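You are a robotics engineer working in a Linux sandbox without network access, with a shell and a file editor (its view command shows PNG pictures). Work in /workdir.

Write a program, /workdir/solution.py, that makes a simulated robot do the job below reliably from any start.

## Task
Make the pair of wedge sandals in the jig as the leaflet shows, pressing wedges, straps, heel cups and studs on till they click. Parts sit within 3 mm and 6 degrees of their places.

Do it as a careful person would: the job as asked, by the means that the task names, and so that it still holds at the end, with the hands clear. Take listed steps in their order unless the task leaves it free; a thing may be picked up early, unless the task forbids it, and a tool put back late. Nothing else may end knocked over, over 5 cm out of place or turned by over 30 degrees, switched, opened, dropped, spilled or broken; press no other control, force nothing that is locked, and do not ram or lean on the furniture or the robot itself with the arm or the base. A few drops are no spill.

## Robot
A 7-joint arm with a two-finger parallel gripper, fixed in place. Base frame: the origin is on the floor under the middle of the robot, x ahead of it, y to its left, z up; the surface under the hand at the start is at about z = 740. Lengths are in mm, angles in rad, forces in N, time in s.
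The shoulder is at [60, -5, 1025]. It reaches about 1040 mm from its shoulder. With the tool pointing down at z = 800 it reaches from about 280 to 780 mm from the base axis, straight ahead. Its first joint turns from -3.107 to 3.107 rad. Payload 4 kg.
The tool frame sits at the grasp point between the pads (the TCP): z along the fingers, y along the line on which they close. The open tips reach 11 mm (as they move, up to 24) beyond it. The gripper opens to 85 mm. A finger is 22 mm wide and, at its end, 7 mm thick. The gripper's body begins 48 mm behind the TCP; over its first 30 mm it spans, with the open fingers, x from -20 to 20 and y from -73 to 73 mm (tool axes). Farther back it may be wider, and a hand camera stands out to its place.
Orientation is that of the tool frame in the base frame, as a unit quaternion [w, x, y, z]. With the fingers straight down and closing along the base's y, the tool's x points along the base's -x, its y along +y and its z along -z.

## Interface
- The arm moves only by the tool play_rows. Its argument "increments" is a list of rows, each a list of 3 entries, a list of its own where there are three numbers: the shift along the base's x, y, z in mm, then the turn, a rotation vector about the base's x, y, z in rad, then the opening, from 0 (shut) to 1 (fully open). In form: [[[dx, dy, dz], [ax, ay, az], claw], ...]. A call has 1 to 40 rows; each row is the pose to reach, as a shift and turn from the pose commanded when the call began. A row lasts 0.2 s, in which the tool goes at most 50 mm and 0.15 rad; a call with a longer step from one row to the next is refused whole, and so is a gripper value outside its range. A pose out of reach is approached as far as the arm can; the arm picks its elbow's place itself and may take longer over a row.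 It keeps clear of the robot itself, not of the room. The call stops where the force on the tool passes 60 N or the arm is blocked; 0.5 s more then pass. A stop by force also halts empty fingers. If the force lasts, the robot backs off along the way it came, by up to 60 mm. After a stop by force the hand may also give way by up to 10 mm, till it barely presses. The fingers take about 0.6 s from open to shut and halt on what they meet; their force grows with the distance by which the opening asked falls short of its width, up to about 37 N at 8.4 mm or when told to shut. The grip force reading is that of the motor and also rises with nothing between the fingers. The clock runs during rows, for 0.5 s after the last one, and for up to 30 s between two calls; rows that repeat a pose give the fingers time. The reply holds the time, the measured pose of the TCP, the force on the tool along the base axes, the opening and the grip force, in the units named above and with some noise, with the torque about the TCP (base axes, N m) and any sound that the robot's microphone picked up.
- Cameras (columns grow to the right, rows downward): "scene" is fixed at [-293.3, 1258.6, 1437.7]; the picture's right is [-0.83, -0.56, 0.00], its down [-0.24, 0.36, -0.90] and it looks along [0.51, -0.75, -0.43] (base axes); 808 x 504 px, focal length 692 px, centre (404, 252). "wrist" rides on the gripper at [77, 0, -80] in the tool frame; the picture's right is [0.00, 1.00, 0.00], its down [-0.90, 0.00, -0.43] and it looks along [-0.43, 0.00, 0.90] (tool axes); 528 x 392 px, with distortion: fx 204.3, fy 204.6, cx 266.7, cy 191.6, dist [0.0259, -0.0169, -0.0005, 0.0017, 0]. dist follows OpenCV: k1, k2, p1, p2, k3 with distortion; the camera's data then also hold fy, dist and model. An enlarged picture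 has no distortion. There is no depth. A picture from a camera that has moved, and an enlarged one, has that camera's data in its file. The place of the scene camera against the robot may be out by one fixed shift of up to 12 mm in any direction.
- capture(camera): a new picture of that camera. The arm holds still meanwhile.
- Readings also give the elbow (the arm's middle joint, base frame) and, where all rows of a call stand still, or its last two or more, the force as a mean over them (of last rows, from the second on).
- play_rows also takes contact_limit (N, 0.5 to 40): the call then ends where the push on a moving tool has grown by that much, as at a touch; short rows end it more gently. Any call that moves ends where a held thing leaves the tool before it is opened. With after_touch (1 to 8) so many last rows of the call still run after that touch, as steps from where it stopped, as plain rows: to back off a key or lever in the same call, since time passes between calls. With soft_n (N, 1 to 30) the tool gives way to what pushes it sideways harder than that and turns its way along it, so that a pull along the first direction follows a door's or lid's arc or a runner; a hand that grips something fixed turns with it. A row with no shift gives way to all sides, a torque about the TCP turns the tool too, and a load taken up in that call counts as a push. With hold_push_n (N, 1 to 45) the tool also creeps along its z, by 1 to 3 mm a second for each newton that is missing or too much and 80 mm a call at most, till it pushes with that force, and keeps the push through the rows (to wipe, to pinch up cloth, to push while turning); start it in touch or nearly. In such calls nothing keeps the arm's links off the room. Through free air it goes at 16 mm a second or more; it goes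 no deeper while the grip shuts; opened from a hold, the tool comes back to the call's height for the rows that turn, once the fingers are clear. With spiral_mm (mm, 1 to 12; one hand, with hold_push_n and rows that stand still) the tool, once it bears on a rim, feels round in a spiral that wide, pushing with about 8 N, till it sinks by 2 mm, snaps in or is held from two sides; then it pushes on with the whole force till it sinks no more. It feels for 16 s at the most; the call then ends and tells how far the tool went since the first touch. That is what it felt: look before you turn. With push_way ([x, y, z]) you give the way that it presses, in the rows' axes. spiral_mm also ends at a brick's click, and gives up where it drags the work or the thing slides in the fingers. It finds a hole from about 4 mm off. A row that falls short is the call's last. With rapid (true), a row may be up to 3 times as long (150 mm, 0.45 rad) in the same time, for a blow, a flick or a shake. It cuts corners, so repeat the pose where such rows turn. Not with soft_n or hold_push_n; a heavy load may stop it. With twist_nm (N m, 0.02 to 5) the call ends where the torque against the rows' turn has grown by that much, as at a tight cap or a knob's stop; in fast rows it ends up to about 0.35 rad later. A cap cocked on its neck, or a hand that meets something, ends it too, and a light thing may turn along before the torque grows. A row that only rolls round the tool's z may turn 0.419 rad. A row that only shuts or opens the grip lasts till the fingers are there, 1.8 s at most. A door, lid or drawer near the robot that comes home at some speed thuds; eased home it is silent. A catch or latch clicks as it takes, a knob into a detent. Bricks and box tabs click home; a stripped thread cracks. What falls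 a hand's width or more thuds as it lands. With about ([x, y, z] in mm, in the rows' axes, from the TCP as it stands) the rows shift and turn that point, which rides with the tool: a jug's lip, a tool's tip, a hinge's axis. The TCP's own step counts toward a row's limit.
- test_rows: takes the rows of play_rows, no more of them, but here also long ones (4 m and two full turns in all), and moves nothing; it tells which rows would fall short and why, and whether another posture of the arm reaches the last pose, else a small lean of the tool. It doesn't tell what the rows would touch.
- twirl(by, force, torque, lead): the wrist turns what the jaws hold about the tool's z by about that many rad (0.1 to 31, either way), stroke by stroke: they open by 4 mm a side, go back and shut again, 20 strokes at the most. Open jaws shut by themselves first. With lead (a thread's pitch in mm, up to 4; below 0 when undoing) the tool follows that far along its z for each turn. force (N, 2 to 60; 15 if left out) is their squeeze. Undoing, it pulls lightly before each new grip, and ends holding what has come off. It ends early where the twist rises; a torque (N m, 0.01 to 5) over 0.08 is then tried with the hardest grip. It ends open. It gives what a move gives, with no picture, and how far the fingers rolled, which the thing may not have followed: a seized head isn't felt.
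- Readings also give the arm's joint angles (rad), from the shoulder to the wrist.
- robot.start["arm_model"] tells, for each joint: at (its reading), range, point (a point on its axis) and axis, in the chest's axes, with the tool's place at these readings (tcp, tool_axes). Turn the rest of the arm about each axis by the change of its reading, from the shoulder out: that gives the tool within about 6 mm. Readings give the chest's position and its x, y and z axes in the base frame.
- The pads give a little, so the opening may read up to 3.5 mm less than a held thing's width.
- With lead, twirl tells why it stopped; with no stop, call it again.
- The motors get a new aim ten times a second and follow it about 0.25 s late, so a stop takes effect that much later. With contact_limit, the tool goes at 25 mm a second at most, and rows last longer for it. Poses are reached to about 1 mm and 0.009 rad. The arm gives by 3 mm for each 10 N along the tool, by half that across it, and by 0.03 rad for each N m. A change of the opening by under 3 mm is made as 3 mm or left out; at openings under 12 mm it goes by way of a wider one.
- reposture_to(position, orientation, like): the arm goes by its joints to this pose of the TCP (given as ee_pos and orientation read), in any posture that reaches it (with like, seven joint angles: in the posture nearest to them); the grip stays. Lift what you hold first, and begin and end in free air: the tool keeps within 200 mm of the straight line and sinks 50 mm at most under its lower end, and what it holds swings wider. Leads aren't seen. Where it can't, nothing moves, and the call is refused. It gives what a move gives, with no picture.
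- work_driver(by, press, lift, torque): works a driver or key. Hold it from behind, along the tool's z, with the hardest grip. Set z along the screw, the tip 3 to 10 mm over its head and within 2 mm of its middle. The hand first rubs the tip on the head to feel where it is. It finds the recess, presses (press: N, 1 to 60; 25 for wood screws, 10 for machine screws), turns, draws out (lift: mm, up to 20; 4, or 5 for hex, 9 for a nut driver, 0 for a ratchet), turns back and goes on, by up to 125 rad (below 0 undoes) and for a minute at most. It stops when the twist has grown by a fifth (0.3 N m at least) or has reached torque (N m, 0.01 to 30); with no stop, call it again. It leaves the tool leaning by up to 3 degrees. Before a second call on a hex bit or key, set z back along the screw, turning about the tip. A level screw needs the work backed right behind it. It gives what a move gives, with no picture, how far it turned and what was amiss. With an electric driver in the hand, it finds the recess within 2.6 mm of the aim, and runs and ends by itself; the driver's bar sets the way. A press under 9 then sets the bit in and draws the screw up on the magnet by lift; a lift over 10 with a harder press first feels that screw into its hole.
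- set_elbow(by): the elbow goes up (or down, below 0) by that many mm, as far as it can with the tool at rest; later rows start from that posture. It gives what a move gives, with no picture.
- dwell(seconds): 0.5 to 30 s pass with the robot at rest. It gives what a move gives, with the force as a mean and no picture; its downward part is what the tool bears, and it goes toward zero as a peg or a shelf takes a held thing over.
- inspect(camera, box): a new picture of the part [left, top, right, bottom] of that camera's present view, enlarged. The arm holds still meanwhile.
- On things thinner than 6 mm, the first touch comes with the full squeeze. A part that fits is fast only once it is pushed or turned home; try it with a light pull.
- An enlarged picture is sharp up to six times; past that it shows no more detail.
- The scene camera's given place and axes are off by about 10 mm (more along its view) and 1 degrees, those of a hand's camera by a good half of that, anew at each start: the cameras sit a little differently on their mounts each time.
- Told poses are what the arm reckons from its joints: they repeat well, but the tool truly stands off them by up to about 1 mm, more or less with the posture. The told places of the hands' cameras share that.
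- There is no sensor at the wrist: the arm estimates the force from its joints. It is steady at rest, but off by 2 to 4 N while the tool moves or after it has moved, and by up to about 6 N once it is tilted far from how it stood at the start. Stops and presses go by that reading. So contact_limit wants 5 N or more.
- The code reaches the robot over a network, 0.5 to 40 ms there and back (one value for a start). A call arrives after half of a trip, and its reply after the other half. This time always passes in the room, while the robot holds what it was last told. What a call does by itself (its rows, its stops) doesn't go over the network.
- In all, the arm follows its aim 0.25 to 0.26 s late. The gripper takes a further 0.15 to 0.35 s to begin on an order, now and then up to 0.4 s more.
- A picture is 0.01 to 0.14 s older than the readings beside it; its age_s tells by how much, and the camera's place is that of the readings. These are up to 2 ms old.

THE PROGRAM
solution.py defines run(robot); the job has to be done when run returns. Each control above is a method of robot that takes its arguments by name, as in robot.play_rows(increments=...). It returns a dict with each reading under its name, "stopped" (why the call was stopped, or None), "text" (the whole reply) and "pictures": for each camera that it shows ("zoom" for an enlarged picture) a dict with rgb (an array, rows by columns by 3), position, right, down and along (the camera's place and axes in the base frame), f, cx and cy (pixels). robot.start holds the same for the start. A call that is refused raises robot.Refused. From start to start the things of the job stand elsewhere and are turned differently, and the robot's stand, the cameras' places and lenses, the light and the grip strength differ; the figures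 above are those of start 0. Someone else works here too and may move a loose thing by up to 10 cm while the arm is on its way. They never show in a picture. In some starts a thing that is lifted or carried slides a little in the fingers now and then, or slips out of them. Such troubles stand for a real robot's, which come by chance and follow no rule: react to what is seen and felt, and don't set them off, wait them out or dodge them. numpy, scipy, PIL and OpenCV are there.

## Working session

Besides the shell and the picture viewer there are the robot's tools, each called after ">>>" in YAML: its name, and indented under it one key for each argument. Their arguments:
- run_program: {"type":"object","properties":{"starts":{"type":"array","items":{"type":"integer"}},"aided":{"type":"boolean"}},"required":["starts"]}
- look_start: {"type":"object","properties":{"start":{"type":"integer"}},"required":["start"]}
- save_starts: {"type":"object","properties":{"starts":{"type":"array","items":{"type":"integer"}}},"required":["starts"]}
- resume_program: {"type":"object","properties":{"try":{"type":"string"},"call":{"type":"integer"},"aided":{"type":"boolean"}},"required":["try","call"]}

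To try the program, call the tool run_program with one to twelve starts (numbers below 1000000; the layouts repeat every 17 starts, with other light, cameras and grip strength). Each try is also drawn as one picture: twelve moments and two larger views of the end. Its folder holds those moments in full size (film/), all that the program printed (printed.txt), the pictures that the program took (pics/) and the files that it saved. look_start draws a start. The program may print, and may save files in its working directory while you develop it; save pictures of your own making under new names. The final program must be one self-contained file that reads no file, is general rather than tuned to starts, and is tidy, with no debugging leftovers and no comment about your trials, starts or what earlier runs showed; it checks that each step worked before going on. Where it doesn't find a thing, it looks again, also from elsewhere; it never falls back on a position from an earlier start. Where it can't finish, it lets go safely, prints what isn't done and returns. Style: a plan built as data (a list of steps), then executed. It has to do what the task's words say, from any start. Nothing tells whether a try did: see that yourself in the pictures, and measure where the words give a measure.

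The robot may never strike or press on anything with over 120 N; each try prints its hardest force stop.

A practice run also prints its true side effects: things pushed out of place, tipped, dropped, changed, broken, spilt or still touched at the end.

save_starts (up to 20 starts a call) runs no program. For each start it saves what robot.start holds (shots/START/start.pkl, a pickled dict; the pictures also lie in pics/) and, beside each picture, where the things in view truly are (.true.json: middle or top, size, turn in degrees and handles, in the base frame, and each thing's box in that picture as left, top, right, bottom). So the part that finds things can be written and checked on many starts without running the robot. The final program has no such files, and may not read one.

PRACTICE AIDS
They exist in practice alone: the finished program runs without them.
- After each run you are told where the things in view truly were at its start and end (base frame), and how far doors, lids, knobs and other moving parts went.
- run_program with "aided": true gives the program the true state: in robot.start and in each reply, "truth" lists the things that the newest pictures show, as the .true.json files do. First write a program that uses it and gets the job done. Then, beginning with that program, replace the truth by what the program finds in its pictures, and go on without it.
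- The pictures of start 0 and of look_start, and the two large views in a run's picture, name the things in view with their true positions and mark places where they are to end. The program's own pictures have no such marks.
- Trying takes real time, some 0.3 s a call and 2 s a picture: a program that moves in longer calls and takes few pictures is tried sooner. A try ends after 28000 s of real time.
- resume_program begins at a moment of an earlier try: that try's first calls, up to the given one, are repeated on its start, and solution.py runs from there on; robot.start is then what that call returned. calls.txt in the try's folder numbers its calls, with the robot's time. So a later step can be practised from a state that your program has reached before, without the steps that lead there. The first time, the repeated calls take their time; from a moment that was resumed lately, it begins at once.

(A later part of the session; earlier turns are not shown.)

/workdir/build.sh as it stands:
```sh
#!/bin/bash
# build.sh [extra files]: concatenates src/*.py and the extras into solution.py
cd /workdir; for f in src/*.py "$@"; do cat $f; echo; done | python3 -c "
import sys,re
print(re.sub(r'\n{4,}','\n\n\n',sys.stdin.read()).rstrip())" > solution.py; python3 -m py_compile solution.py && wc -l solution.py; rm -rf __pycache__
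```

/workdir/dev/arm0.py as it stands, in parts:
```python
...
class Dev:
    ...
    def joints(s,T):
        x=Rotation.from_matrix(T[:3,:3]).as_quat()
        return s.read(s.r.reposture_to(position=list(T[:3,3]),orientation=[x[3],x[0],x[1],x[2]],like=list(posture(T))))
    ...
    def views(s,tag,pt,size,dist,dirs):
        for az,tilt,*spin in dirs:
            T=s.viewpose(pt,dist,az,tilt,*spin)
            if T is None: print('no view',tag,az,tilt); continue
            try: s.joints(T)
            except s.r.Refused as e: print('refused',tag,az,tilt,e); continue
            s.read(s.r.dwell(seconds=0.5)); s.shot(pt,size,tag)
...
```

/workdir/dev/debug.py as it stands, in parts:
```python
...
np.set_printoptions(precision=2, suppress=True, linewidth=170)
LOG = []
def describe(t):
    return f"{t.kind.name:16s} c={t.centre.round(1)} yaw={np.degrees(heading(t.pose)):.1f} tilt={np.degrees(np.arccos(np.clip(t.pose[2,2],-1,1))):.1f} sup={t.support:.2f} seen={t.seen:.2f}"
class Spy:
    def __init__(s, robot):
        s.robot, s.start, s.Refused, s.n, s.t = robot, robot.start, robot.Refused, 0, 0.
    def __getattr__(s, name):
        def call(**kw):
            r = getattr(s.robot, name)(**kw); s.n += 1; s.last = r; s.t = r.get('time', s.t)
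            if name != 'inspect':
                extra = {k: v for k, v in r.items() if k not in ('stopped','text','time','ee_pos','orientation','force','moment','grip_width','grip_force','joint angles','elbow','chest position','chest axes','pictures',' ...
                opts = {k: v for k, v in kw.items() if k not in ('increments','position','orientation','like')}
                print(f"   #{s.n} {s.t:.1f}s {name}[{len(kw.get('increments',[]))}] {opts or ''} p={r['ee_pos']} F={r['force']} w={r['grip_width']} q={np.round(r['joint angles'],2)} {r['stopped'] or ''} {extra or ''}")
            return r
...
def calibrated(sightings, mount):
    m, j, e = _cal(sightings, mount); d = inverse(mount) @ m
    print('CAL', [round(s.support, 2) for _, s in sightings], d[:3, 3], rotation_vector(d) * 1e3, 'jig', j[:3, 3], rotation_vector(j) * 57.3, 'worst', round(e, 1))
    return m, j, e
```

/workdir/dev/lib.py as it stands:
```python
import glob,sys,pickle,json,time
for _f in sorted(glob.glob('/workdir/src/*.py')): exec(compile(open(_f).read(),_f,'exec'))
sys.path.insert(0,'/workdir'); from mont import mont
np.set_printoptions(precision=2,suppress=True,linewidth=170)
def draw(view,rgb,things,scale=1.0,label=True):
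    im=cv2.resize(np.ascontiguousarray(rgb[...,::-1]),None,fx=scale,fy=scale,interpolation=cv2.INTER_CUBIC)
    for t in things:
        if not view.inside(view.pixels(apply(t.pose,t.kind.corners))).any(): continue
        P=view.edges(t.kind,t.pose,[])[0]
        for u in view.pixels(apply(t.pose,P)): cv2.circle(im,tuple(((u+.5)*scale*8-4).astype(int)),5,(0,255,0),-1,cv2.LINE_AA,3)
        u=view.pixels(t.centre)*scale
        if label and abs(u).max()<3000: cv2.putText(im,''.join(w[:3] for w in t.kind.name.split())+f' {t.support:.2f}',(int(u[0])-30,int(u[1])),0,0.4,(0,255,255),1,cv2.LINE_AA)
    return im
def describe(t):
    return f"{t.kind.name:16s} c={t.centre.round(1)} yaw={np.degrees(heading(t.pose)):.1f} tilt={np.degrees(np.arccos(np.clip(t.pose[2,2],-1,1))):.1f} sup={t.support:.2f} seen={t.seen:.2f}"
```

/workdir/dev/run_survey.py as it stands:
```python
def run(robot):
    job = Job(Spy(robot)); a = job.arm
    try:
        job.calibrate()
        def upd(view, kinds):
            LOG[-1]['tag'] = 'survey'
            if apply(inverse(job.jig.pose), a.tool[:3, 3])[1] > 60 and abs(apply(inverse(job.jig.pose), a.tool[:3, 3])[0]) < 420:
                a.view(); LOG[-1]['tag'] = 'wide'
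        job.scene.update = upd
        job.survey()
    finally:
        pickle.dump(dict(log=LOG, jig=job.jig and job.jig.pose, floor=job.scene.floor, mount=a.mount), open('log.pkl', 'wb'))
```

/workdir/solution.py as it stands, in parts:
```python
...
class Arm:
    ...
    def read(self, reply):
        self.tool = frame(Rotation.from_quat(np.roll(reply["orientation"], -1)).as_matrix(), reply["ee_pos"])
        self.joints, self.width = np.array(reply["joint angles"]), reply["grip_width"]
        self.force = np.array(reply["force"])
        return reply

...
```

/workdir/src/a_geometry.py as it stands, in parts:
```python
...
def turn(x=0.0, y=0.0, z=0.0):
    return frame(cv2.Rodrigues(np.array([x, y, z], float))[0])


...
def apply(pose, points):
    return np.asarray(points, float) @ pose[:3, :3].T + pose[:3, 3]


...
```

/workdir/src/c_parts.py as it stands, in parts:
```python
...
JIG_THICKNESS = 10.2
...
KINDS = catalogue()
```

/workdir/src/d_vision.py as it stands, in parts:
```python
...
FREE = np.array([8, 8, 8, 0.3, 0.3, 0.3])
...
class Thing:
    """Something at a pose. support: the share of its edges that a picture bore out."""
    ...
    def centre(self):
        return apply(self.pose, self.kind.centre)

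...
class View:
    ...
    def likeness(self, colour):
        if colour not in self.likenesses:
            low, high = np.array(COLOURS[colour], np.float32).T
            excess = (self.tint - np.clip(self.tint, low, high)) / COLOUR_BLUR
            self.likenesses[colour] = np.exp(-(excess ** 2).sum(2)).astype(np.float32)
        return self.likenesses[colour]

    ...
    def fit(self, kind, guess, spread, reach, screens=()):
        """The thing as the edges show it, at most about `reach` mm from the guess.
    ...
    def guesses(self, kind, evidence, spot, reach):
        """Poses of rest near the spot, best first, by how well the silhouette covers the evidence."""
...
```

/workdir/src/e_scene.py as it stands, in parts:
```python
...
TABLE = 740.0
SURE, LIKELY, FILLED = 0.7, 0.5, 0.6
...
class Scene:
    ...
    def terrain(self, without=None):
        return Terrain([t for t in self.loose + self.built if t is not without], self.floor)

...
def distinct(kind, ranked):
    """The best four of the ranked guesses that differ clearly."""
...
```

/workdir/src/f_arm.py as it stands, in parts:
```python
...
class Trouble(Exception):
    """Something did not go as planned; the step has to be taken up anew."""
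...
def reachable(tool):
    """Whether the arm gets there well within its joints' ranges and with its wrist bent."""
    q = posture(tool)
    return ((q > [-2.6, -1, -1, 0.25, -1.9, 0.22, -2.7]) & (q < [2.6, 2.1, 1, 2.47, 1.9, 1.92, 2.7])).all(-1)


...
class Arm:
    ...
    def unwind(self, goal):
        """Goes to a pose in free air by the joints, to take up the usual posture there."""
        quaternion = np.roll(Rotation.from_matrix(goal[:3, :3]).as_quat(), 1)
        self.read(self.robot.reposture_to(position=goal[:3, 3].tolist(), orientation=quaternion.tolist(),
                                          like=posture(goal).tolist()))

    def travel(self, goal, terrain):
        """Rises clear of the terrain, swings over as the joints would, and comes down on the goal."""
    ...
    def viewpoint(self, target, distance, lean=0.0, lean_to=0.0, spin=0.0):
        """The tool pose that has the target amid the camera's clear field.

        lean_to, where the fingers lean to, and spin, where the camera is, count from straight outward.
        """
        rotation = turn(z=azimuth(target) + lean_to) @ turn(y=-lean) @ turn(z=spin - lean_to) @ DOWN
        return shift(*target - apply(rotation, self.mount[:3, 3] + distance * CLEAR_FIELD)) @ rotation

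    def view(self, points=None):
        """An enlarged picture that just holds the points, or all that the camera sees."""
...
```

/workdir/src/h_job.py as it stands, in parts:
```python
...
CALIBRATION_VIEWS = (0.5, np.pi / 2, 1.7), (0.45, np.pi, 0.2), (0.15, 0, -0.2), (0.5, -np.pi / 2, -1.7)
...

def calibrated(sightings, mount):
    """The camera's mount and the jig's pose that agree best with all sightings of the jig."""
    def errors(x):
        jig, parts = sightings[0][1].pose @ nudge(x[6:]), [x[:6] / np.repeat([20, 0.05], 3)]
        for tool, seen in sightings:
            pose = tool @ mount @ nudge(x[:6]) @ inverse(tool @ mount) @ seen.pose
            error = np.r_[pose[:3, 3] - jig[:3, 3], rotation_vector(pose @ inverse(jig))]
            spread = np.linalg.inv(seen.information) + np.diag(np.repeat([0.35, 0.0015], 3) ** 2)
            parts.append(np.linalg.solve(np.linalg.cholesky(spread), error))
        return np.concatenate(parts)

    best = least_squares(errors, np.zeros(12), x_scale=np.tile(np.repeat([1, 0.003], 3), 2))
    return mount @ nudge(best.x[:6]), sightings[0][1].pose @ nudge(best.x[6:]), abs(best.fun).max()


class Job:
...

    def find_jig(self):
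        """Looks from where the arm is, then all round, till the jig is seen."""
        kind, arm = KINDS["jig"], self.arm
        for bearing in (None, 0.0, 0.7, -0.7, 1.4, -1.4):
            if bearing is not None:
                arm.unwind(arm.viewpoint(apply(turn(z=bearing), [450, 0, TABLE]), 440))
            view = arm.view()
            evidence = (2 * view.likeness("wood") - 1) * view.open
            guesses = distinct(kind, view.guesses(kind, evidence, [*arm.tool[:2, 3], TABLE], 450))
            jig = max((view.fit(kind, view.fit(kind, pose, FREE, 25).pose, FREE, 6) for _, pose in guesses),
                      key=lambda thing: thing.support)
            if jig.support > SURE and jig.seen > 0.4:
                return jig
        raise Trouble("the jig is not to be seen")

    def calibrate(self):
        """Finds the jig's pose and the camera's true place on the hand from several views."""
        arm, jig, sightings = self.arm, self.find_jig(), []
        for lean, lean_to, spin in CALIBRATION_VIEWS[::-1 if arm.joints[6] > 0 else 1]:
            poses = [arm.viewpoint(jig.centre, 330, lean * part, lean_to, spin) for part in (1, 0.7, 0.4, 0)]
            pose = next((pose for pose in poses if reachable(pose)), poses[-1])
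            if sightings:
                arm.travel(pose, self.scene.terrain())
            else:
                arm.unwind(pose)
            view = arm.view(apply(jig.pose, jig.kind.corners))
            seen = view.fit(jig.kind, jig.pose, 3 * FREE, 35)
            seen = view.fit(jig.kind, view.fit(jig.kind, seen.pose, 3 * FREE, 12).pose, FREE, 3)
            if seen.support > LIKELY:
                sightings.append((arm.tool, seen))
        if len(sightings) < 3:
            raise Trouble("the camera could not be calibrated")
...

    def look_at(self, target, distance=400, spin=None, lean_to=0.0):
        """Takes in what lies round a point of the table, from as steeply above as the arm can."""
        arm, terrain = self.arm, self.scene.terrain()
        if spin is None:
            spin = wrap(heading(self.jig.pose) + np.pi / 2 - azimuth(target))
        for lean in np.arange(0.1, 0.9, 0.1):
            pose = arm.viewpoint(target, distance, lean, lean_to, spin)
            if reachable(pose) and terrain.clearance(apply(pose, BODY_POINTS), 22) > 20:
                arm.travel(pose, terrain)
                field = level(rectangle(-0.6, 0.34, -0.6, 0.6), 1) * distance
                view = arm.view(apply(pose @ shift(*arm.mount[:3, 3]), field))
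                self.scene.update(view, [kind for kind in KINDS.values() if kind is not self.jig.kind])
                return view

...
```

>>> run_program:
  starts: [5,9]
  aided: true

```text
start 5: the program ran to its end; ended at 48 s after 37 calls; force stops 0; side effects: none; picture: runs/009_start5/film.png
truly, at the start (base frame, mm): left outsole middle [245.0, 442.0, 752.0], turned -41.0 degrees; left midsole middle [160.0, 525.0, 744.0], turned -50.0 degrees; large flower middle [443.0, 533.0, 743.0], turned -45.0 degrees; small flower middle [438.0, 617.0, 743.0], turned -74.0 degrees; right outsole middle [532.0, 174.0, 752.0], turned -41.0 degrees; right midsole middle [607.0, 100.0, 744.0], turned -45.0 degrees; large flower middle [606.0, 388.0, 743.0], turned -59.0 degrees; small flower middle [561.0, 525.0, 743.0], turned -40.0 degrees; left cork wedge middle [95.0, 612.0, 758.0], turned -45.0 degrees; left toe strap middle [177.0, 842.0, 751.0], turned -30.0 degrees; narrow strap middle [-7.0, 660.0, 749.0], turned 95.0 degrees; instep strap middle [312.0, 792.0, 750.0], turned -27.0 degrees; heel cup middle [494.0, 483.0, 761.0], turned -45.0 degrees; flower stud middle [611.0, 540.0, 746.0], turned -31.0 degrees; right cork wedge middle [722.0, -16.0, 758.0], turned 174.0 degrees; right toe strap middle [764.0, 323.0, 751.0], turned -152.0 degrees
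truly, at the end (base frame, mm): left outsole middle [245.0, 442.0, 752.0], turned -41.0 degrees; left midsole middle [160.0, 525.0, 744.0], turned -50.0 degrees; large flower middle [443.0, 533.0, 743.0], turned -45.0 degrees; small flower middle [438.0, 617.0, 743.0], turned -74.0 degrees; right outsole middle [532.0, 174.0, 752.0], turned -41.0 degrees; right midsole middle [607.0, 100.0, 744.0], turned -45.0 degrees; large flower middle [606.0, 388.0, 743.0], turned -59.0 degrees; small flower middle [561.0, 525.0, 743.0], turned -40.0 degrees; left cork wedge middle [95.0, 612.0, 758.0], turned -45.0 degrees; left toe strap middle [177.0, 842.0, 751.0], turned -30.0 degrees; narrow strap middle [-7.0, 660.0, 749.0], turned 95.0 degrees; instep strap middle [312.0, 792.0, 750.0], turned -27.0 degrees; heel cup middle [494.0, 483.0, 761.0], turned -45.0 degrees; right cork wedge middle [722.0, -16.0, 758.0], turned 174.0 degrees; right toe strap middle [764.0, 323.0, 751.0], turned -152.0 degrees; narrow strap middle [564.0, 468.0, 749.0], turned -175.0 degrees
8]  {"joints allow a turn about the tool's z of": [5.585, -1.745]}
CAL [np.float64(0.9), np.float64(0.93), np.float64(0.9), np.float64(0.89)] [ 7.94  9.2  -4.43] [ 7.77 -2.23 -3.84] jig [394.14 324.76 749.39] [  0.02   0.06 -44.77] worst 1.4
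   #10 25.6s play_rows[14]  p=[748.1, -125.2, 1028.2] F=[-0.9, 0.2, 0.4] w=85.1 q=[-0.37  0.83 -0.55  0.78  0.44  1.31  0.78]  {"joints allow a turn about the tool's z of": [4.189, -2.443]}
   #12 27.4s play_rows[6]  p=[621.4, 40.4, 1043.2] F=[0.6, 0.1, 0.5] w=85.1 q=[-0.23  0.61 -0.6   1.12  0.36  1.4   0.48]  {"joints allow a turn about the tool's z of": [4.014, -2.967]}
   #14 29.6s play_rows[7]  p=[441.3, 211.8, 1043.4] F=[1.3, 0.6, 1.1] w=85.1 q=[-0.02  0.32 -0.71  1.57  0.23  1.23  0.07]  {"joints allow a turn about the tool's z of": [3.316, -3.84]}
   #16 31.6s play_rows[7]  p=[268.5, 382.2, 1044.6] F=[-1.9, -0.6, 2.5] w=85.1 q=[ 0.5   0.34 -0.79  1.56  0.27  1.25 -0.52]  {"joints allow a turn about the tool's z of": [2.793, -4.363]}
   #18 33.7s play_rows[7]  p=[96.0, 562.5, 1045.6] F=[-1.3, -0.4, -1.1] w=85.1 q=[ 1.17  0.64 -0.69  1.1   0.42  1.43 -0.99]  {"joints allow a turn about the tool's z of": [2.269, -4.363]}
   #20 35.7s play_rows[6]  p=[-70.9, 685.1, 1033.5] F=[-0.6, 0.4, 0.9] w=85.1 q=[ 1.54  0.83 -0.64  0.79  0.53  1.33 -1.2 ]  {"joints allow a turn about the tool's z of": [2.094, -4.363]}
   #22 37.6s play_rows[6]  p=[105.7, 808.9, 988.7] F=[-1.4, -1.4, 1.2] w=85.1 q=[ 1.32  0.94 -0.59  0.83  0.65  0.88 -1.03]  {"joints allow a turn about the tool's z of": [2.618, -4.189]}
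   #24 39.6s play_rows[6]  p=[275.4, 711.8, 1030.6] F=[-0.8, -2.0, 1.5] w=85.1 q=[ 1.17  1.   -0.6   0.41  0.55  1.49 -0.61]  {"joints allow a turn about the tool's z of": [2.443, -3.665]}
   #27 41.6s play_rows[6]  p=[452.0, 565.8, 1038.3] F=[-1.1, -1.2, 0.8] w=85.1 q=[ 0.8   0.91 -0.65  0.59  0.55  1.54 -0.36]  {"joints allow a turn about the tool's z of": [2.793, -3.491]}
   #30 43.8s play_rows[7]  p=[622.4, 397.4, 1037.1] F=[-1.4, 1.3, 0.1] w=85.1 q=[ 0.44  0.91 -0.67  0.6   0.56  1.53 -0.01]  {"joints allow a turn about the tool's z of": [3.142, -3.142]}
   #33 45.6s play_rows[6]  p=[771.1, 221.8, 1027.2] F=[-0.4, -1.3, 2.0] w=85.1 q=[ 0.19  1.01 -0.62  0.4   0.56  1.5   0.36]  {"joints allow a turn about the tool's z of": [3.491, -2.793]}
   #36 47.5s play_rows[6]  p=[871.5, 53.4, 982.8] F=[-1.7, -0.8, 0.8] w=85.1 q=[-0.15  0.97 -0.63  0.82  0.68  0.89  0.42]  {"joints allow a turn about the tool's z of": [4.014, -2.793]}

start 9: the program ran to its end; ended at 50 s after 37 calls; force stops 0; side effects: none; picture: runs/009_start9/film.png
truly, at the start (base frame, mm): left outsole middle [427.0, 285.0, 752.0], turned -81.0 degrees; left midsole middle [441.0, 414.0, 744.0], turned -91.0 degrees; large flower middle [702.0, 520.0, 743.0], turned 180.0 degrees; small flower middle [737.0, 16.0, 743.0], turned 82.0 degrees; right outsole middle [429.0, -85.0, 752.0], turned -94.0 degrees; right midsole middle [441.0, -211.0, 744.0], turned -89.0 degrees; large flower middle [640.0, -13.0, 743.0], turned -90.0 degrees; small flower middle [657.0, 140.0, 743.0], turned 62.0 degrees; left cork wedge middle [427.0, 600.0, 758.0], turned -40.0 degrees; left toe strap middle [623.0, 614.0, 753.0], turned 130.0 degrees; narrow strap middle [682.0, 224.0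, 749.0], turned 123.0 degrees; instep strap middle [821.0, 393.0, 750.0], turned -120.0 degrees; heel cup middle [715.0, -174.0, 761.0], turned 43.0 degrees; flower stud middle [693.0, 286.0, 746.0], turned -55.0 degrees; right cork wedge middle [425.0, -396.0, 758.0], turned -11.0 degrees; right toe strap middle [552.0, -405.0, 751.0], turned -99.0 degrees
truly, at the end (base frame, mm): left outsole middle [427.0, 285.0, 752.0], turned -81.0 degrees; left midsole middle [441.0, 414.0, 744.0], turned -91.0 degrees; large flower middle [702.0, 520.0, 743.0], turned 180.0 degrees; small flower middle [737.0, 16.0, 743.0], turned 82.0 degrees; right outsole middle [429.0, -85.0, 752.0], turned -94.0 degrees; right midsole middle [441.0, -211.0, 744.0], turned -89.0 degrees; large flower middle [640.0, -13.0, 743.0], turned -90.0 degrees; small flower middle [657.0, 140.0, 743.0], turned 62.0 degrees; left cork wedge middle [427.0, 600.0, 758.0], turned -40.0 degrees; left toe strap middle [623.0, 614.0, 753.0], turned 130.0 degrees; narrow strap middle [682.0, 224.0, 749.0], turned 123.0 degrees; instep strap middle [821.0, 393.0, 750.0], turned -120.0 degrees; heel cup middle [715.0, -174.0, 761.0], turned 43.0 degrees; flower stud middle [693.0, 286.0, 746.0], turned -55.0 degrees; right cork wedge middle [425.0, -396.0, 758.0], turned -11.0 degrees; right toe strap middle [552.0, -405.0, 751.0], turned -99.0 degrees
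oints allow a turn about the tool's z of": [5.76, -1.92]}
CAL [np.float64(0.87), np.float64(0.89), np.float64(0.84), np.float64(0.87)] [ -3.04   2.02 -21.65] [-6.92 -4.16  4.72] jig [458.23  99.97 750.47] [  0.01  -0.04 -90.22] worst 1.1
   #10 28.1s play_rows[16]  p=[414.4, -527.8, 1040.7] F=[-2.2, 0.0, 1.6] w=85.2 q=[-1.14  0.8  -0.46  0.73  0.33  1.56  0.83]  {"joints allow a turn about the tool's z of": [4.189, -2.443]}
   #12 30.2s play_rows[7]  p=[408.1, -274.3, 1040.1] F=[-0.5, -0.5, 0.7] w=85.2 q=[-1.09  0.31 -0.56  1.56  0.19  1.21  0.49]  {"joints allow a turn about the tool's z of": [3.84, -3.491]}
   #14 32.1s play_rows[7]  p=[403.8, -29.9, 1039.1] F=[0.2, -0.2, 1.0] w=85.2 q=[-0.77  0.08 -0.72  1.83  0.06  1.16  0.03]  {"joints allow a turn about the tool's z of": [3.142, -4.189]}
   #16 34.1s play_rows[7]  p=[408.4, 212.6, 1039.8] F=[-1.5, -1.2, 1.1] w=85.2 q=[-0.13  0.28 -0.87  1.66  0.25  1.2  -0.8 ]  {"joints allow a turn about the tool's z of": [2.443, -4.712]}
   #18 36.1s play_rows[7]  p=[416.5, 464.0, 1039.9] F=[-1.0, -1.5, 1.3] w=85.2 q=[ 0.59  0.72 -0.76  1.    0.5   1.48 -1.21]  {"joints allow a turn about the tool's z of": [2.094, -4.538]}
   #20 38.0s play_rows[6]  p=[395.5, 668.8, 1025.9] F=[-1.0, -0.7, 0.9] w=85.2 q=[ 1.    1.01 -0.63  0.4   0.58  1.49 -1.24]  {"joints allow a turn about the tool's z of": [1.92, -4.363]}
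   #22 39.9s play_rows[6]  p=[613.0, 623.4, 979.8] F=[-0.7, 0.2, 1.1] w=85.2 q=[ 0.68  1.03 -0.62  0.68  0.68  0.95 -1.11]  {"joints allow a turn about the tool's z of": [2.094, -4.189]}
   #24 41.6s play_rows[6]  p=[653.2, 434.9, 1023.9] F=[-1.9, 1.1, 2.7] w=85.2 q=[ 0.49  0.97 -0.66  0.52  0.59  1.44 -0.8 ]  {"joints allow a turn about the tool's z of": [2.269, -3.84]}
   #27 43.6s play_rows[6]  p=[695.3, 217.3, 1039.4] F=[-0.6, -1.1, 1.8] w=85.2 q=[ 0.2   0.96 -0.67  0.44  0.57  1.71 -0.48]  {"joints allow a turn about the tool's z of": [2.618, -3.491]}
   #30 45.7s play_rows[7]  p=[693.7, -31.6, 1039.5] F=[-0.8, 0.1, 3.0] w=85.2 q=[-0.28  0.85 -0.73  0.73  0.55  1.6  -0.18]  {"joints allow a turn about the tool's z of": [3.142, -3.316]}
   #33 48.5s play_rows[7]  p=[668.3, -269.2, 1033.4] F=[-1.7, -0.4, 2.3] w=85.2 q=[-0.67  0.86 -0.78  0.76  0.61  1.48  0.16]  {"joints allow a turn about the tool's z of": [3.491, -2.967]}
   #36 50.3s play_rows[6]  p=[630.5, -481.2, 1012.9] F=[-0.1, 0.5, 1.3] w=85.2 q=[-0.94  0.93 -0.76  0.74  0.68  1.23  0.43]  {"joints allow a turn about the tool's z of": [3.84, -2.793]}
```

```bash
cd /workdir
python3 - <<'E'
s=open('dev/debug.py').read()
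s=s.replace('LOG = []\n','''LOG = []
_trace = open('trace.txt', 'w', buffering=1)
def trace(*a):
    print(*a, file=_trace)
''').replace('print(f"   #','trace(f"   #').replace("print('CAL', [round(s.support, 2)","trace('CAL', [round(float(s.support), 2)").replace("'pictures','truth')}","'pictures','truth') and 'allow' not in k}")
open('dev/debug.py','w').write(s)
E
./build.sh dev/debug.py dev/run_survey.py
```

```text
1109 solution.py
```

>>> run_program:
  starts: [0,1,2,3,4,6,7,8]
  aided: true

```text
start 0: the program ran to its end; ended at 54 s after 37 calls; force stops 0; side effects: none; picture: runs/010_start0/film.png
truly, at the start (base frame, mm): left outsole middle [442.0, 235.0, 752.0], turned -87.0 degrees; left midsole middle [435.0, 347.0, 744.0], turned -90.0 degrees; large flower middle [543.0, 509.0, 743.0], turned 34.0 degrees; small flower middle [720.0, 226.0, 743.0], turned -126.0 degrees; right outsole middle [436.0, -130.0, 752.0], turned 104.0 degrees; right midsole middle [450.0, -259.0, 744.0], turned -90.0 degrees; large flower middle [713.0, -3.0, 743.0], turned -88.0 degrees; small flower middle [708.0, 84.0, 743.0], turned 117.0 degrees; left cork wedge middle [404.0, 539.0, 758.0], turned -3.0 degrees; left toe strap middle [735.0, 395.0, 751.0], turned 86.0 degrees; narrow strap middle [833.0, 304.0, 749.0], turned 48.0 degrees; instep strap middle [643.0, 205.0, 754.0], turned 47.0 degrees; heel cup middle [612.0, 141.0, 761.0], turned -38.0 degrees; flower stud middle [691.0, 305.0, 746.0], turned -173.0 degrees; right cork wedge middle [457.0, -438.0, 758.0], turned -151.0 degrees; right toe strap middle [629.0, -414.0, 755.0], turned 78.0 degrees
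truly, at the end (base frame, mm): left outsole middle [442.0, 235.0, 752.0], turned -87.0 degrees; left midsole middle [435.0, 347.0, 744.0], turned -90.0 degrees; large flower middle [543.0, 509.0, 743.0], turned 34.0 degrees; small flower middle [720.0, 226.0, 743.0], turned -126.0 degrees; right outsole middle [436.0, -130.0, 752.0], turned 104.0 degrees; right midsole middle [450.0, -259.0, 744.0], turned -90.0 degrees; large flower middle [713.0, -3.0, 743.0], turned -88.0 degrees; small flower middle [708.0, 84.0, 743.0], turned 117.0 degrees; left cork wedge middle [404.0, 539.0, 758.0], turned -3.0 degrees; left toe strap middle [735.0, 395.0, 751.0], turned 86.0 degrees; narrow strap middle [833.0, 304.0, 749.0], turned 48.0 degrees; instep strap middle [643.0, 205.0, 754.0], turned 47.0 degrees; heel cup middle [612.0, 141.0, 761.0], turned -38.0 degrees; flower stud middle [691.0, 305.0, 746.0], turned -173.0 degrees; right cork wedge middle [457.0, -438.0, 758.0], turned -151.0 degrees; right toe strap middle [629.0, -414.0, 755.0], turned 78.0 degrees

start 1: the program ran to its end; ended at 51 s after 37 calls; force stops 0; side effects: none; picture: runs/010_start1/film.png
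truly, at the start (base frame, mm): left outsole middle [452.0, 289.0, 752.0], turned -93.0 degrees; left midsole middle [444.0, 397.0, 744.0], turned -89.0 degrees; large flower middle [638.0, 204.0, 743.0], turned -86.0 degrees; small flower middle [699.0, 482.0, 743.0], turned -174.0 degrees; right outsole middle [438.0, -112.0, 752.0], turned -91.0 degrees; right midsole middle [450.0, -209.0, 744.0], turned -90.0 degrees; large flower middle [640.0, -13.0, 743.0], turned -90.0 degrees; small flower middle [731.0, 171.0, 743.0], turned 98.0 degrees; left cork wedge middle [418.0, 583.0, 758.0], turned -173.0 degrees; left toe strap middle [609.0, 608.0, 751.0], turned -154.0 degrees; narrow strap middle [737.0, 401.0, 749.0], turned -19.0 degrees; instep strap middle [732.0, 259.0, 750.0], turned 129.0 degrees; heel cup middle [638.0, 128.0, 761.0], turned -101.0 degrees; flower stud middle [707.0, 95.0, 746.0], turned -37.0 degrees; right cork wedge middle [469.0, -400.0, 758.0], turned -164.0 degrees; right toe strap middle [711.0, -230.0, 751.0], turned -28.0 degrees
truly, at the end (base frame, mm): left outsole middle [452.0, 289.0, 752.0], turned -93.0 degrees; left midsole middle [444.0, 397.0, 744.0], turned -89.0 degrees; large flower middle [638.0, 204.0, 743.0], turned -86.0 degrees; small flower middle [699.0, 482.0, 743.0], turned -174.0 degrees; right outsole middle [438.0, -112.0, 752.0], turned -91.0 degrees; right midsole middle [450.0, -209.0, 744.0], turned -90.0 degrees; small flower middle [731.0, 171.0, 743.0], turned 98.0 degrees; left cork wedge middle [418.0, 583.0, 758.0], turned -173.0 degrees; left toe strap middle [609.0, 608.0, 751.0], turned -154.0 degrees; narrow strap middle [737.0, 401.0, 749.0], turned -19.0 degrees; instep strap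 middle [732.0, 259.0, 750.0], turned 129.0 degrees; heel cup middle [638.0, 128.0, 761.0], turned -101.0 degrees; right cork wedge middle [469.0, -400.0, 758.0], turned -164.0 degrees; right toe strap middle [711.0, -230.0, 751.0], turned -28.0 degrees; narrow strap middle [725.0, -351.0, 749.0], turned -139.0 degrees; instep strap middle [725.0, -43.0, 750.0], turned -21.0 degrees

start 2: the program ran to its end; ended at 50 s after 37 calls; force stops 0; side effects: none; picture: runs/010_start2/film.png
truly, at the start (base frame, mm): left outsole middle [395.0, 181.0, 752.0], turned -89.0 degrees; left midsole middle [401.0, 296.0, 744.0], turned -91.0 degrees; large flower middle [652.0, -48.0, 743.0], turned -171.0 degrees; small flower middle [669.0, 168.0, 743.0], turned -1.0 degrees; right outsole middle [401.0, -193.0, 752.0], turned -91.0 degrees; right midsole middle [395.0, -299.0, 744.0], turned -90.0 degrees; large flower middle [590.0, -113.0, 743.0], turned -90.0 degrees; small flower middle [680.0, 62.0, 743.0], turned -60.0 degrees; left cork wedge middle [351.0, 493.0, 758.0], turned -11.0 degrees; left toe strap middle [650.0, 520.0, 751.0], turned -146.0 degrees; narrow strap middle [601.0, 281.0, 754.0], turned 84.0 degrees; instep strap middle [685.0, 412.0, 750.0], turned -77.0 degrees; heel cup middle [599.0, 69.0, 761.0], turned 55.0 degrees; flower stud middle [657.0, 328.0, 746.0], turned -149.0 degrees; right cork wedge middle [439.0, -504.0, 758.0], turned 161.0 degrees; right toe strap middle [655.0, -303.0, 751.0], turned -16.0 degrees
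truly, at the end (base frame, mm): left outsole middle [395.0, 181.0, 752.0], turned -89.0 degrees; left midsole middle [401.0, 296.0, 744.0], turned -91.0 degrees; large flower middle [652.0, -48.0, 743.0], turned -171.0 degrees; small flower middle [669.0, 168.0, 743.0], turned -1.0 degrees; right outsole middle [401.0, -193.0, 752.0], turned -91.0 degrees; right midsole middle [395.0, -299.0, 744.0], turned -90.0 degrees; large flower middle [590.0, -113.0, 743.0], turned -90.0 degrees; small flower middle [680.0, 62.0, 743.0], turned -60.0 degrees; left cork wedge middle [351.0, 493.0, 758.0], turned -11.0 degrees; left toe strap middle [650.0, 520.0, 751.0], turned -146.0 degrees; narrow strap middle [601.0, 281.0, 754.0], turned 84.0 degrees; instep strap middle [685.0, 412.0, 750.0], turned -77.0 degrees; heel cup middle [599.0, 69.0, 761.0], turned 55.0 degrees; flower stud middle [657.0, 328.0, 746.0], turned -149.0 degrees; right cork wedge middle [439.0, -504.0, 758.0], turned 161.0 degrees; right toe strap middle [655.0, -303.0, 751.0], turned -16.0 degrees

start 3: the program ran to its end; ended at 52 s after 37 calls; force stops 0; side effects: none; picture: runs/010_start3/film.png
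truly, at the start (base frame, mm): left outsole middle [422.0, 352.0, 752.0], turned -90.0 degrees; left midsole middle [465.0, 456.0, 744.0], turned -92.0 degrees; large flower middle [703.0, 478.0, 743.0], turned 22.0 degrees; small flower middle [615.0, 127.0, 743.0], turned -33.0 degrees; right outsole middle [413.0, -35.0, 752.0], turned -78.0 degrees; right midsole middle [450.0, -159.0, 744.0], turned -90.0 degrees; large flower middle [709.0, 72.0, 743.0], turned -78.0 degrees; small flower middle [739.0, 238.0, 743.0], turned 151.0 degrees; left cork wedge middle [458.0, 636.0, 758.0], turned 40.0 degrees; left toe strap middle [771.0, 599.0, 751.0], turned 153.0 degrees; narrow strap middle [641.0, 284.0, 752.0], turned -179.0 degrees; instep strap middle [726.0, 157.0, 750.0], turned -62.0 degrees; heel cup middle [635.0, 206.0, 761.0], turned -77.0 degrees; flower stud middle [750.0, 303.0, 746.0], turned 107.0 degrees; right cork wedge middle [411.0, -350.0, 758.0], turned -154.0 degrees; right toe strap middle [697.0, -122.0, 751.0], turned -150.0 degrees
truly, at the end (base frame, mm): left outsole middle [422.0, 352.0, 752.0], turned -90.0 degrees; left midsole middle [465.0, 456.0, 744.0], turned -92.0 degrees; large flower middle [703.0, 478.0, 743.0], turned 22.0 degrees; small flower middle [615.0, 127.0, 743.0], turned -33.0 degrees; right outsole middle [413.0, -35.0, 752.0], turned -78.0 degrees; right midsole middle [450.0, -159.0, 744.0], turned -90.0 degrees; large flower middle [709.0, 72.0, 743.0], turned -78.0 degrees; small flower middle [739.0, 238.0, 743.0], turned 151.0 degrees; left cork wedge middle [458.0, 636.0, 758.0], turned 40.0 degrees; left toe strap middle [771.0, 599.0, 751.0], turned 153.0 degrees; narrow strap middle [641.0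, 284.0, 752.0], turned -179.0 degrees; instep strap middle [726.0, 157.0, 750.0], turned -62.0 degrees; heel cup middle [635.0, 206.0, 761.0], turned -77.0 degrees; flower stud middle [750.0, 303.0, 746.0], turned 107.0 degrees; right cork wedge middle [411.0, -350.0, 758.0], turned -154.0 degrees; right toe strap middle [697.0, -122.0, 751.0], turned -150.0 degrees

start 4: the program ran to its end; ended at 50 s after 37 calls; force stops 0; side effects: none; picture: runs/010_start4/film.png
truly, at the start (base frame, mm): left outsole middle [440.0, 259.0, 752.0], turned -92.0 degrees; left midsole middle [450.0, 359.0, 744.0], turned -90.0 degrees; large flower middle [813.0, 301.0, 743.0], turned -166.0 degrees; small flower middle [721.0, 215.0, 743.0], turned 93.0 degrees; right outsole middle [438.0, -141.0, 752.0], turned -90.0 degrees; right midsole middle [453.0, -252.0, 744.0], turned -93.0 degrees; large flower middle [643.0, -28.0, 743.0], turned -4.0 degrees; small flower middle [717.0, 165.0, 743.0], turned -12.0 degrees; left cork wedge middle [444.0, 529.0, 758.0], turned -45.0 degrees; left toe strap middle [654.0, 516.0, 753.0], turned 86.0 degrees; narrow strap middle [624.0, 320.0, 754.0], turned 177.0 degrees; instep strap middle [745.0, 68.0, 750.0], turned 179.0 degrees; heel cup middle [664.0, 80.0, 761.0], turned -101.0 degrees; flower stud middle [760.0, 2.0, 746.0], turned 102.0 degrees; right cork wedge middle [435.0, -362.0, 758.0], turned -93.0 degrees; right toe strap middle [740.0, -287.0, 751.0], turned 170.0 degrees
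truly, at the end (base frame, mm): left outsole middle [440.0, 259.0, 752.0], turned -92.0 degrees; left midsole middle [450.0, 359.0, 744.0], turned -90.0 degrees; large flower middle [813.0, 301.0, 743.0], turned -166.0 degrees; right outsole middle [438.0, -141.0, 752.0], turned -90.0 degrees; right midsole middle [453.0, -252.0, 744.0], turned -93.0 degrees; large flower middle [643.0, -28.0, 743.0], turned -4.0 degrees; left cork wedge middle [444.0, 529.0, 758.0], turned -45.0 degrees; left toe strap middle [654.0, 516.0, 753.0], turned 86.0 degrees; narrow strap middle [624.0, 320.0, 754.0], turned 177.0 degrees; instep strap middle [745.0, 68.0, 750.0], turned 179.0 degrees; heel cup middle [664.0, 80.0, 761.0], turned -101.0 degrees; right cork wedge middle [435.0, -362.0, 758.0], turned -93.0 degrees; right toe strap middle [740.0, -287.0, 751.0], turned 170.0 degrees; narrow strap middle [585.0, -478.0, 749.0], turned -55.0 degrees; instep strap middle [698.0, -449.0, 750.0], turned 150.0 degrees; heel cup middle [727.0, -155.0, 761.0], turned -84.0 degrees

start 6: the program ran to its end; ended at 51 s after 37 calls; force stops 0; side effects: none; picture: runs/010_start6/film.png
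truly, at the start (base frame, mm): left outsole middle [185.0, 531.0, 752.0], turned -38.0 degrees; left midsole middle [77.0, 607.0, 744.0], turned -51.0 degrees; large flower middle [334.0, 723.0, 743.0], turned 41.0 degrees; small flower middle [487.0, 577.0, 743.0], turned 12.0 degrees; right outsole middle [462.0, 245.0, 752.0], turned -45.0 degrees; right midsole middle [524.0, 150.0, 744.0], turned -42.0 degrees; large flower middle [718.0, 378.0, 743.0], turned -98.0 degrees; small flower middle [614.0, 477.0, 743.0], turned -138.0 degrees; left cork wedge middle [0.0, 714.0, 758.0], turned 126.0 degrees; left toe strap middle [313.0, 869.0, 751.0], turned -140.0 degrees; narrow strap middle [370.0, 797.0, 749.0], turned -120.0 degrees; instep strap middle [559.0, 517.0, 750.0], turned -30.0 degrees; heel cup middle [394.0, 563.0, 761.0], turned 22.0 degrees; flower stud middle [429.0, 656.0, 746.0], turned -121.0 degrees; right cork wedge middle [612.0, 95.0, 758.0], turned -45.0 degrees; right toe strap middle [741.0, 362.0, 757.0], turned -139.0 degrees
truly, at the end (base frame, mm): left outsole middle [185.0, 531.0, 752.0], turned -38.0 degrees; left midsole middle [77.0, 607.0, 744.0], turned -51.0 degrees; large flower middle [334.0, 723.0, 743.0], turned 41.0 degrees; small flower middle [487.0, 577.0, 743.0], turned 12.0 degrees; right outsole middle [462.0, 245.0, 752.0], turned -45.0 degrees; right midsole middle [524.0, 150.0, 744.0], turned -42.0 degrees; large flower middle [718.0, 378.0, 743.0], turned -98.0 degrees; small flower middle [614.0, 477.0, 743.0], turned -138.0 degrees; left cork wedge middle [0.0, 714.0, 758.0], turned 126.0 degrees; left toe strap middle [313.0, 869.0, 751.0], turned -140.0 degrees; narrow strap middle [370.0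, 797.0, 749.0], turned -120.0 degrees; instep strap middle [559.0, 517.0, 750.0], turned -30.0 degrees; heel cup middle [394.0, 563.0, 761.0], turned 22.0 degrees; flower stud middle [429.0, 656.0, 746.0], turned -121.0 degrees; right cork wedge middle [612.0, 95.0, 758.0], turned -45.0 degrees; right toe strap middle [741.0, 362.0, 757.0], turned -139.0 degrees

start 7: the program ran to its end; ended at 51 s after 37 calls; force stops 0; side effects: none; picture: runs/010_start7/film.png
truly, at the start (base frame, mm): left outsole middle [452.0, 281.0, 752.0], turned -88.0 degrees; left midsole middle [446.0, 402.0, 744.0], turned -95.0 degrees; large flower middle [741.0, 206.0, 743.0], turned 123.0 degrees; small flower middle [762.0, 300.0, 743.0], turned 156.0 degrees; right outsole middle [446.0, -92.0, 752.0], turned -98.0 degrees; right midsole middle [450.0, -209.0, 744.0], turned -90.0 degrees; large flower middle [640.0, -9.0, 743.0], turned -92.0 degrees; small flower middle [745.0, -33.0, 743.0], turned 74.0 degrees; left cork wedge middle [450.0, 515.0, 758.0], turned -90.0 degrees; left toe strap middle [798.0, 468.0, 751.0], turned -81.0 degrees; narrow strap middle [705.0, 392.0, 749.0], turned 100.0 degrees; instep strap middle [377.0, 639.0, 750.0], turned -115.0 degrees; heel cup middle [641.0, 141.0, 761.0], turned -110.0 degrees; flower stud middle [707.0, 334.0, 746.0], turned -89.0 degrees; right cork wedge middle [442.0, -309.0, 758.0], turned -90.0 degrees; right toe strap middle [726.0, -257.0, 751.0], turned 145.0 degrees
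truly, at the end (base frame, mm): left outsole middle [452.0, 281.0, 752.0], turned -88.0 degrees; left midsole middle [446.0, 402.0, 744.0], turned -95.0 degrees; large flower middle [741.0, 206.0, 743.0], turned 123.0 degrees; small flower middle [762.0, 300.0, 743.0], turned 156.0 degrees; right outsole middle [446.0, -92.0, 752.0], turned -98.0 degrees; right midsole middle [450.0, -209.0, 744.0], turned -90.0 degrees; large flower middle [640.0, -9.0, 743.0], turned -92.0 degrees; small flower middle [745.0, -33.0, 743.0], turned 74.0 degrees; left cork wedge middle [450.0, 515.0, 758.0], turned -90.0 degrees; left toe strap middle [798.0, 468.0, 751.0], turned -81.0 degrees; narrow strap middle [705.0, 392.0, 749.0], turned 100.0 degrees; instep strap middle [377.0, 639.0, 750.0], turned -115.0 degrees; heel cup middle [641.0, 141.0, 761.0], turned -110.0 degrees; flower stud middle [707.0, 334.0, 746.0], turned -89.0 degrees; right cork wedge middle [442.0, -309.0, 758.0], turned -90.0 degrees; right toe strap middle [726.0, -257.0, 751.0], turned 145.0 degrees

start 8: the program ran to its end; ended at 50 s after 37 calls; force stops 0; side effects: none; picture: runs/010_start8/film.png
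truly, at the start (base frame, mm): left outsole middle [430.0, 298.0, 752.0], turned 87.0 degrees; left midsole middle [433.0, 412.0, 744.0], turned -95.0 degrees; large flower middle [660.0, 169.0, 743.0], turned -76.0 degrees; small flower middle [751.0, 360.0, 743.0], turned 55.0 degrees; right outsole middle [425.0, -91.0, 752.0], turned -86.0 degrees; right midsole middle [455.0, -213.0, 744.0], turned -87.0 degrees; large flower middle [640.0, -13.0, 743.0], turned -90.0 degrees; small flower middle [752.0, -27.0, 743.0], turned -108.0 degrees; left cork wedge middle [454.0, 572.0, 758.0], turned -64.0 degrees; left toe strap middle [672.0, 410.0, 753.0], turned 62.0 degrees; narrow strap middle [741.0, 203.0, 749.0], turned 81.0 degrees; instep strap middle [635.0, 147.0, 754.0], turned 16.0 degrees; heel cup middle [731.0, 91.0, 761.0], turned -27.0 degrees; flower stud middle [678.0, 299.0, 746.0], turned -118.0 degrees; right cork wedge middle [455.0, -384.0, 758.0], turned 125.0 degrees; right toe strap middle [674.0, -171.0, 751.0], turned -98.0 degrees
truly, at the end (base frame, mm): left outsole middle [430.0, 298.0, 752.0], turned 87.0 degrees; left midsole middle [433.0, 412.0, 744.0], turned -95.0 degrees; large flower middle [660.0, 169.0, 743.0], turned -76.0 degrees; small flower middle [751.0, 360.0, 743.0], turned 55.0 degrees; right outsole middle [425.0, -91.0, 752.0], turned -86.0 degrees; right midsole middle [455.0, -213.0, 744.0], turned -87.0 degrees; large flower middle [640.0, -13.0, 743.0], turned -90.0 degrees; small flower middle [752.0, -27.0, 743.0], turned -108.0 degrees; left cork wedge middle [454.0, 572.0, 758.0], turned -64.0 degrees; left toe strap middle [672.0, 410.0, 753.0], turned 62.0 degrees; narrow strap middle [741.0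, 203.0, 749.0], turned 81.0 degrees; instep strap middle [635.0, 147.0, 754.0], turned 16.0 degrees; heel cup middle [731.0, 91.0, 761.0], turned -27.0 degrees; flower stud middle [678.0, 299.0, 746.0], turned -118.0 degrees; right cork wedge middle [455.0, -384.0, 758.0], turned 125.0 degrees; right toe strap middle [674.0, -171.0, 751.0], turned -98.0 degrees
```

```bash
cd /workdir; grep CAL runs/010*/trace.txt; ls -la --time-style=full-iso runs/010*/log.pkl
```

```text
runs/010_start0/trace.txt:CAL [0.89, 0.92, 0.89] [5.65 3.03 8.56] [3.7  2.32 2.52] jig [458.23  50.14 750.38] [  0.02  -0.03 -90.22] worst 0.7
runs/010_start1/trace.txt:CAL [0.9, 0.91, 0.83, 0.89] [-0.76  3.6   0.03] [11.37 -1.07  8.12] jig [458.4  100.03 751.12] [  0.04  -0.06 -90.01] worst 1.1
runs/010_start2/trace.txt:CAL [0.9, 0.93, 0.9] [-5.63  4.07  2.56] [4.29 0.02 6.75] jig [408.21  -0.03 750.88] [  0.06  -0.03 -89.97] worst 0.5
runs/010_start3/trace.txt:CAL [0.89, 0.88, 0.92, 0.9] [-7.25 -3.07  7.04] [-1.44 -1.4  -0.66] jig [458.14 149.7  749.9 ] [  0.04  -0.1  -90.09] worst 0.9
runs/010_start4/trace.txt:CAL [0.9, 0.93, 0.89, 0.9] [-2.56 -3.51  3.44] [ 3.86 12.18 -0.5 ] jig [458.06  49.99 749.93] [ -0.     0.01 -89.94] worst 0.6
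runs/010_start6/trace.txt:CAL [0.88, 0.91, 0.89, 0.88] [-1.66  0.59 -1.49] [-3.56  2.84  0.06] jig [323.43 394.39 749.75] [ -0.03   0.1  -45.01] worst 1.5
runs/010_start7/trace.txt:CAL [0.91, 0.92, 0.88, 0.91] [ 3.44 -3.66  0.8 ] [-4.05  1.74  1.91] jig [458.09  99.94 750.1 ] [  0.01  -0.04 -90.02] worst 0.9
runs/010_start8/trace.txt:CAL [0.91, 0.92, 0.87, 0.9] [-3.9   0.99 -3.5 ] [2.38 2.13 0.65] jig [458.56  99.72 750.16] [  0.06  -0.12 -90.12] worst 0.8
-rw-r--r-- 1 agent agent 13287815 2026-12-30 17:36:44.035098557 +0000 runs/010_start0/log.pkl
-rw-r--r-- 1 agent agent 13287815 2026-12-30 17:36:40.019098365 +0000 runs/010_start1/log.pkl
-rw-r--r-- 1 agent agent 13287815 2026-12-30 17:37:00.703099354 +0000 runs/010_start2/log.pkl
-rw-r--r-- 1 agent agent 13287815 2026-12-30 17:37:01.675099400 +0000 runs/010_start3/log.pkl
-rw-r--r-- 1 agent agent 13287815 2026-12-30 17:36:44.219098565 +0000 runs/010_start4/log.pkl
-rw-r--r-- 1 agent agent 13287815 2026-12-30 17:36:59.191099281 +0000 runs/010_start6/log.pkl
-rw-r--r-- 1 agent agent 13287815 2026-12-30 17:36:38.651098299 +0000 runs/010_start7/log.pkl
-rw-r--r-- 1 agent agent 13287815 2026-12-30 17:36:54.691099066 +0000 runs/010_start8/log.pkl
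```

```bash
cd /workdir
python3 - <<'E'
s=open('src/h_job.py').read()
a=s.index('    def find_jig'); b=s.index('    def look_at')
s=s[:a]+'''    def find_jig(self):
        """Looks from where the arm is, then all round, till the jig is seen."""
        arm = self.arm
        for bearing in (None, 0.0, 0.7, -0.7, 1.4, -1.4):
            if bearing is not None:
                arm.unwind(arm.viewpoint(apply(turn(z=bearing), [450, 0, TABLE]), 440))
            jig = jig_in(arm.view(), arm.tool[:2, 3], 450)
            if jig:
                return jig
        raise Trouble("the jig is not to be seen")

    def calibrate(self):
        """Finds the jig's pose and the camera's true place on the hand from several views."""
        arm, jig, sightings = self.arm, self.find_jig(), []
        for n, (lean, lean_to, spin) in enumerate(CALIBRATION_VIEWS[::-1 if arm.joints[6] > 0 else 1]):
            poses = [arm.viewpoint(jig.centre, 330, lean * part, lean_to, spin) for part in (1, 0.7, 0.4, 0)]
            pose = next((pose for pose in poses if reachable(pose)), poses[-1])
            if n:
                arm.travel(pose, self.scene.terrain())
            else:
                arm.unwind(pose)
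            seen = jig_in(arm.view(apply(jig.pose, 1.1 * jig.kind.corners)), jig.centre[:2], 70)
            if seen:
                sightings.append((arm.tool, seen))
        if len(sightings) < 3:
            raise Trouble("the camera could not be calibrated")
        arm.mount, pose, _ = calibrated(sightings, arm.mount)
        self.jig = Thing(jig.kind, pose)
        self.scene.built, self.scene.floor = [self.jig], pose[2, 3] - JIG_THICKNESS

'''+s[b:]
s=s.replace('''def calibrated(''','''def jig_in(view, near, reach):
    """The jig as a camera sees it whose own pose may still be well off."""
    kind, evidence, fits = KINDS["jig"], (2 * view.likeness("wood") - 1) * view.open, []
    for _, pose in distinct(kind, view.guesses(kind, evidence, [*near, TABLE], reach)):
        for span in (25, 12, 4):
            jig = view.fit(kind, pose, 2 * FREE, span)
            pose = jig.pose
        fits.append(jig)
    return max((jig for jig in fits if jig.support > SURE and jig.seen > 0.4), key=lambda jig: jig.support, default=None)


def calibrated(''')
open('src/h_job.py','w').write(s)
E
./build.sh dev/debug.py dev/run_survey.py
```

```text
1114 solution.py
```

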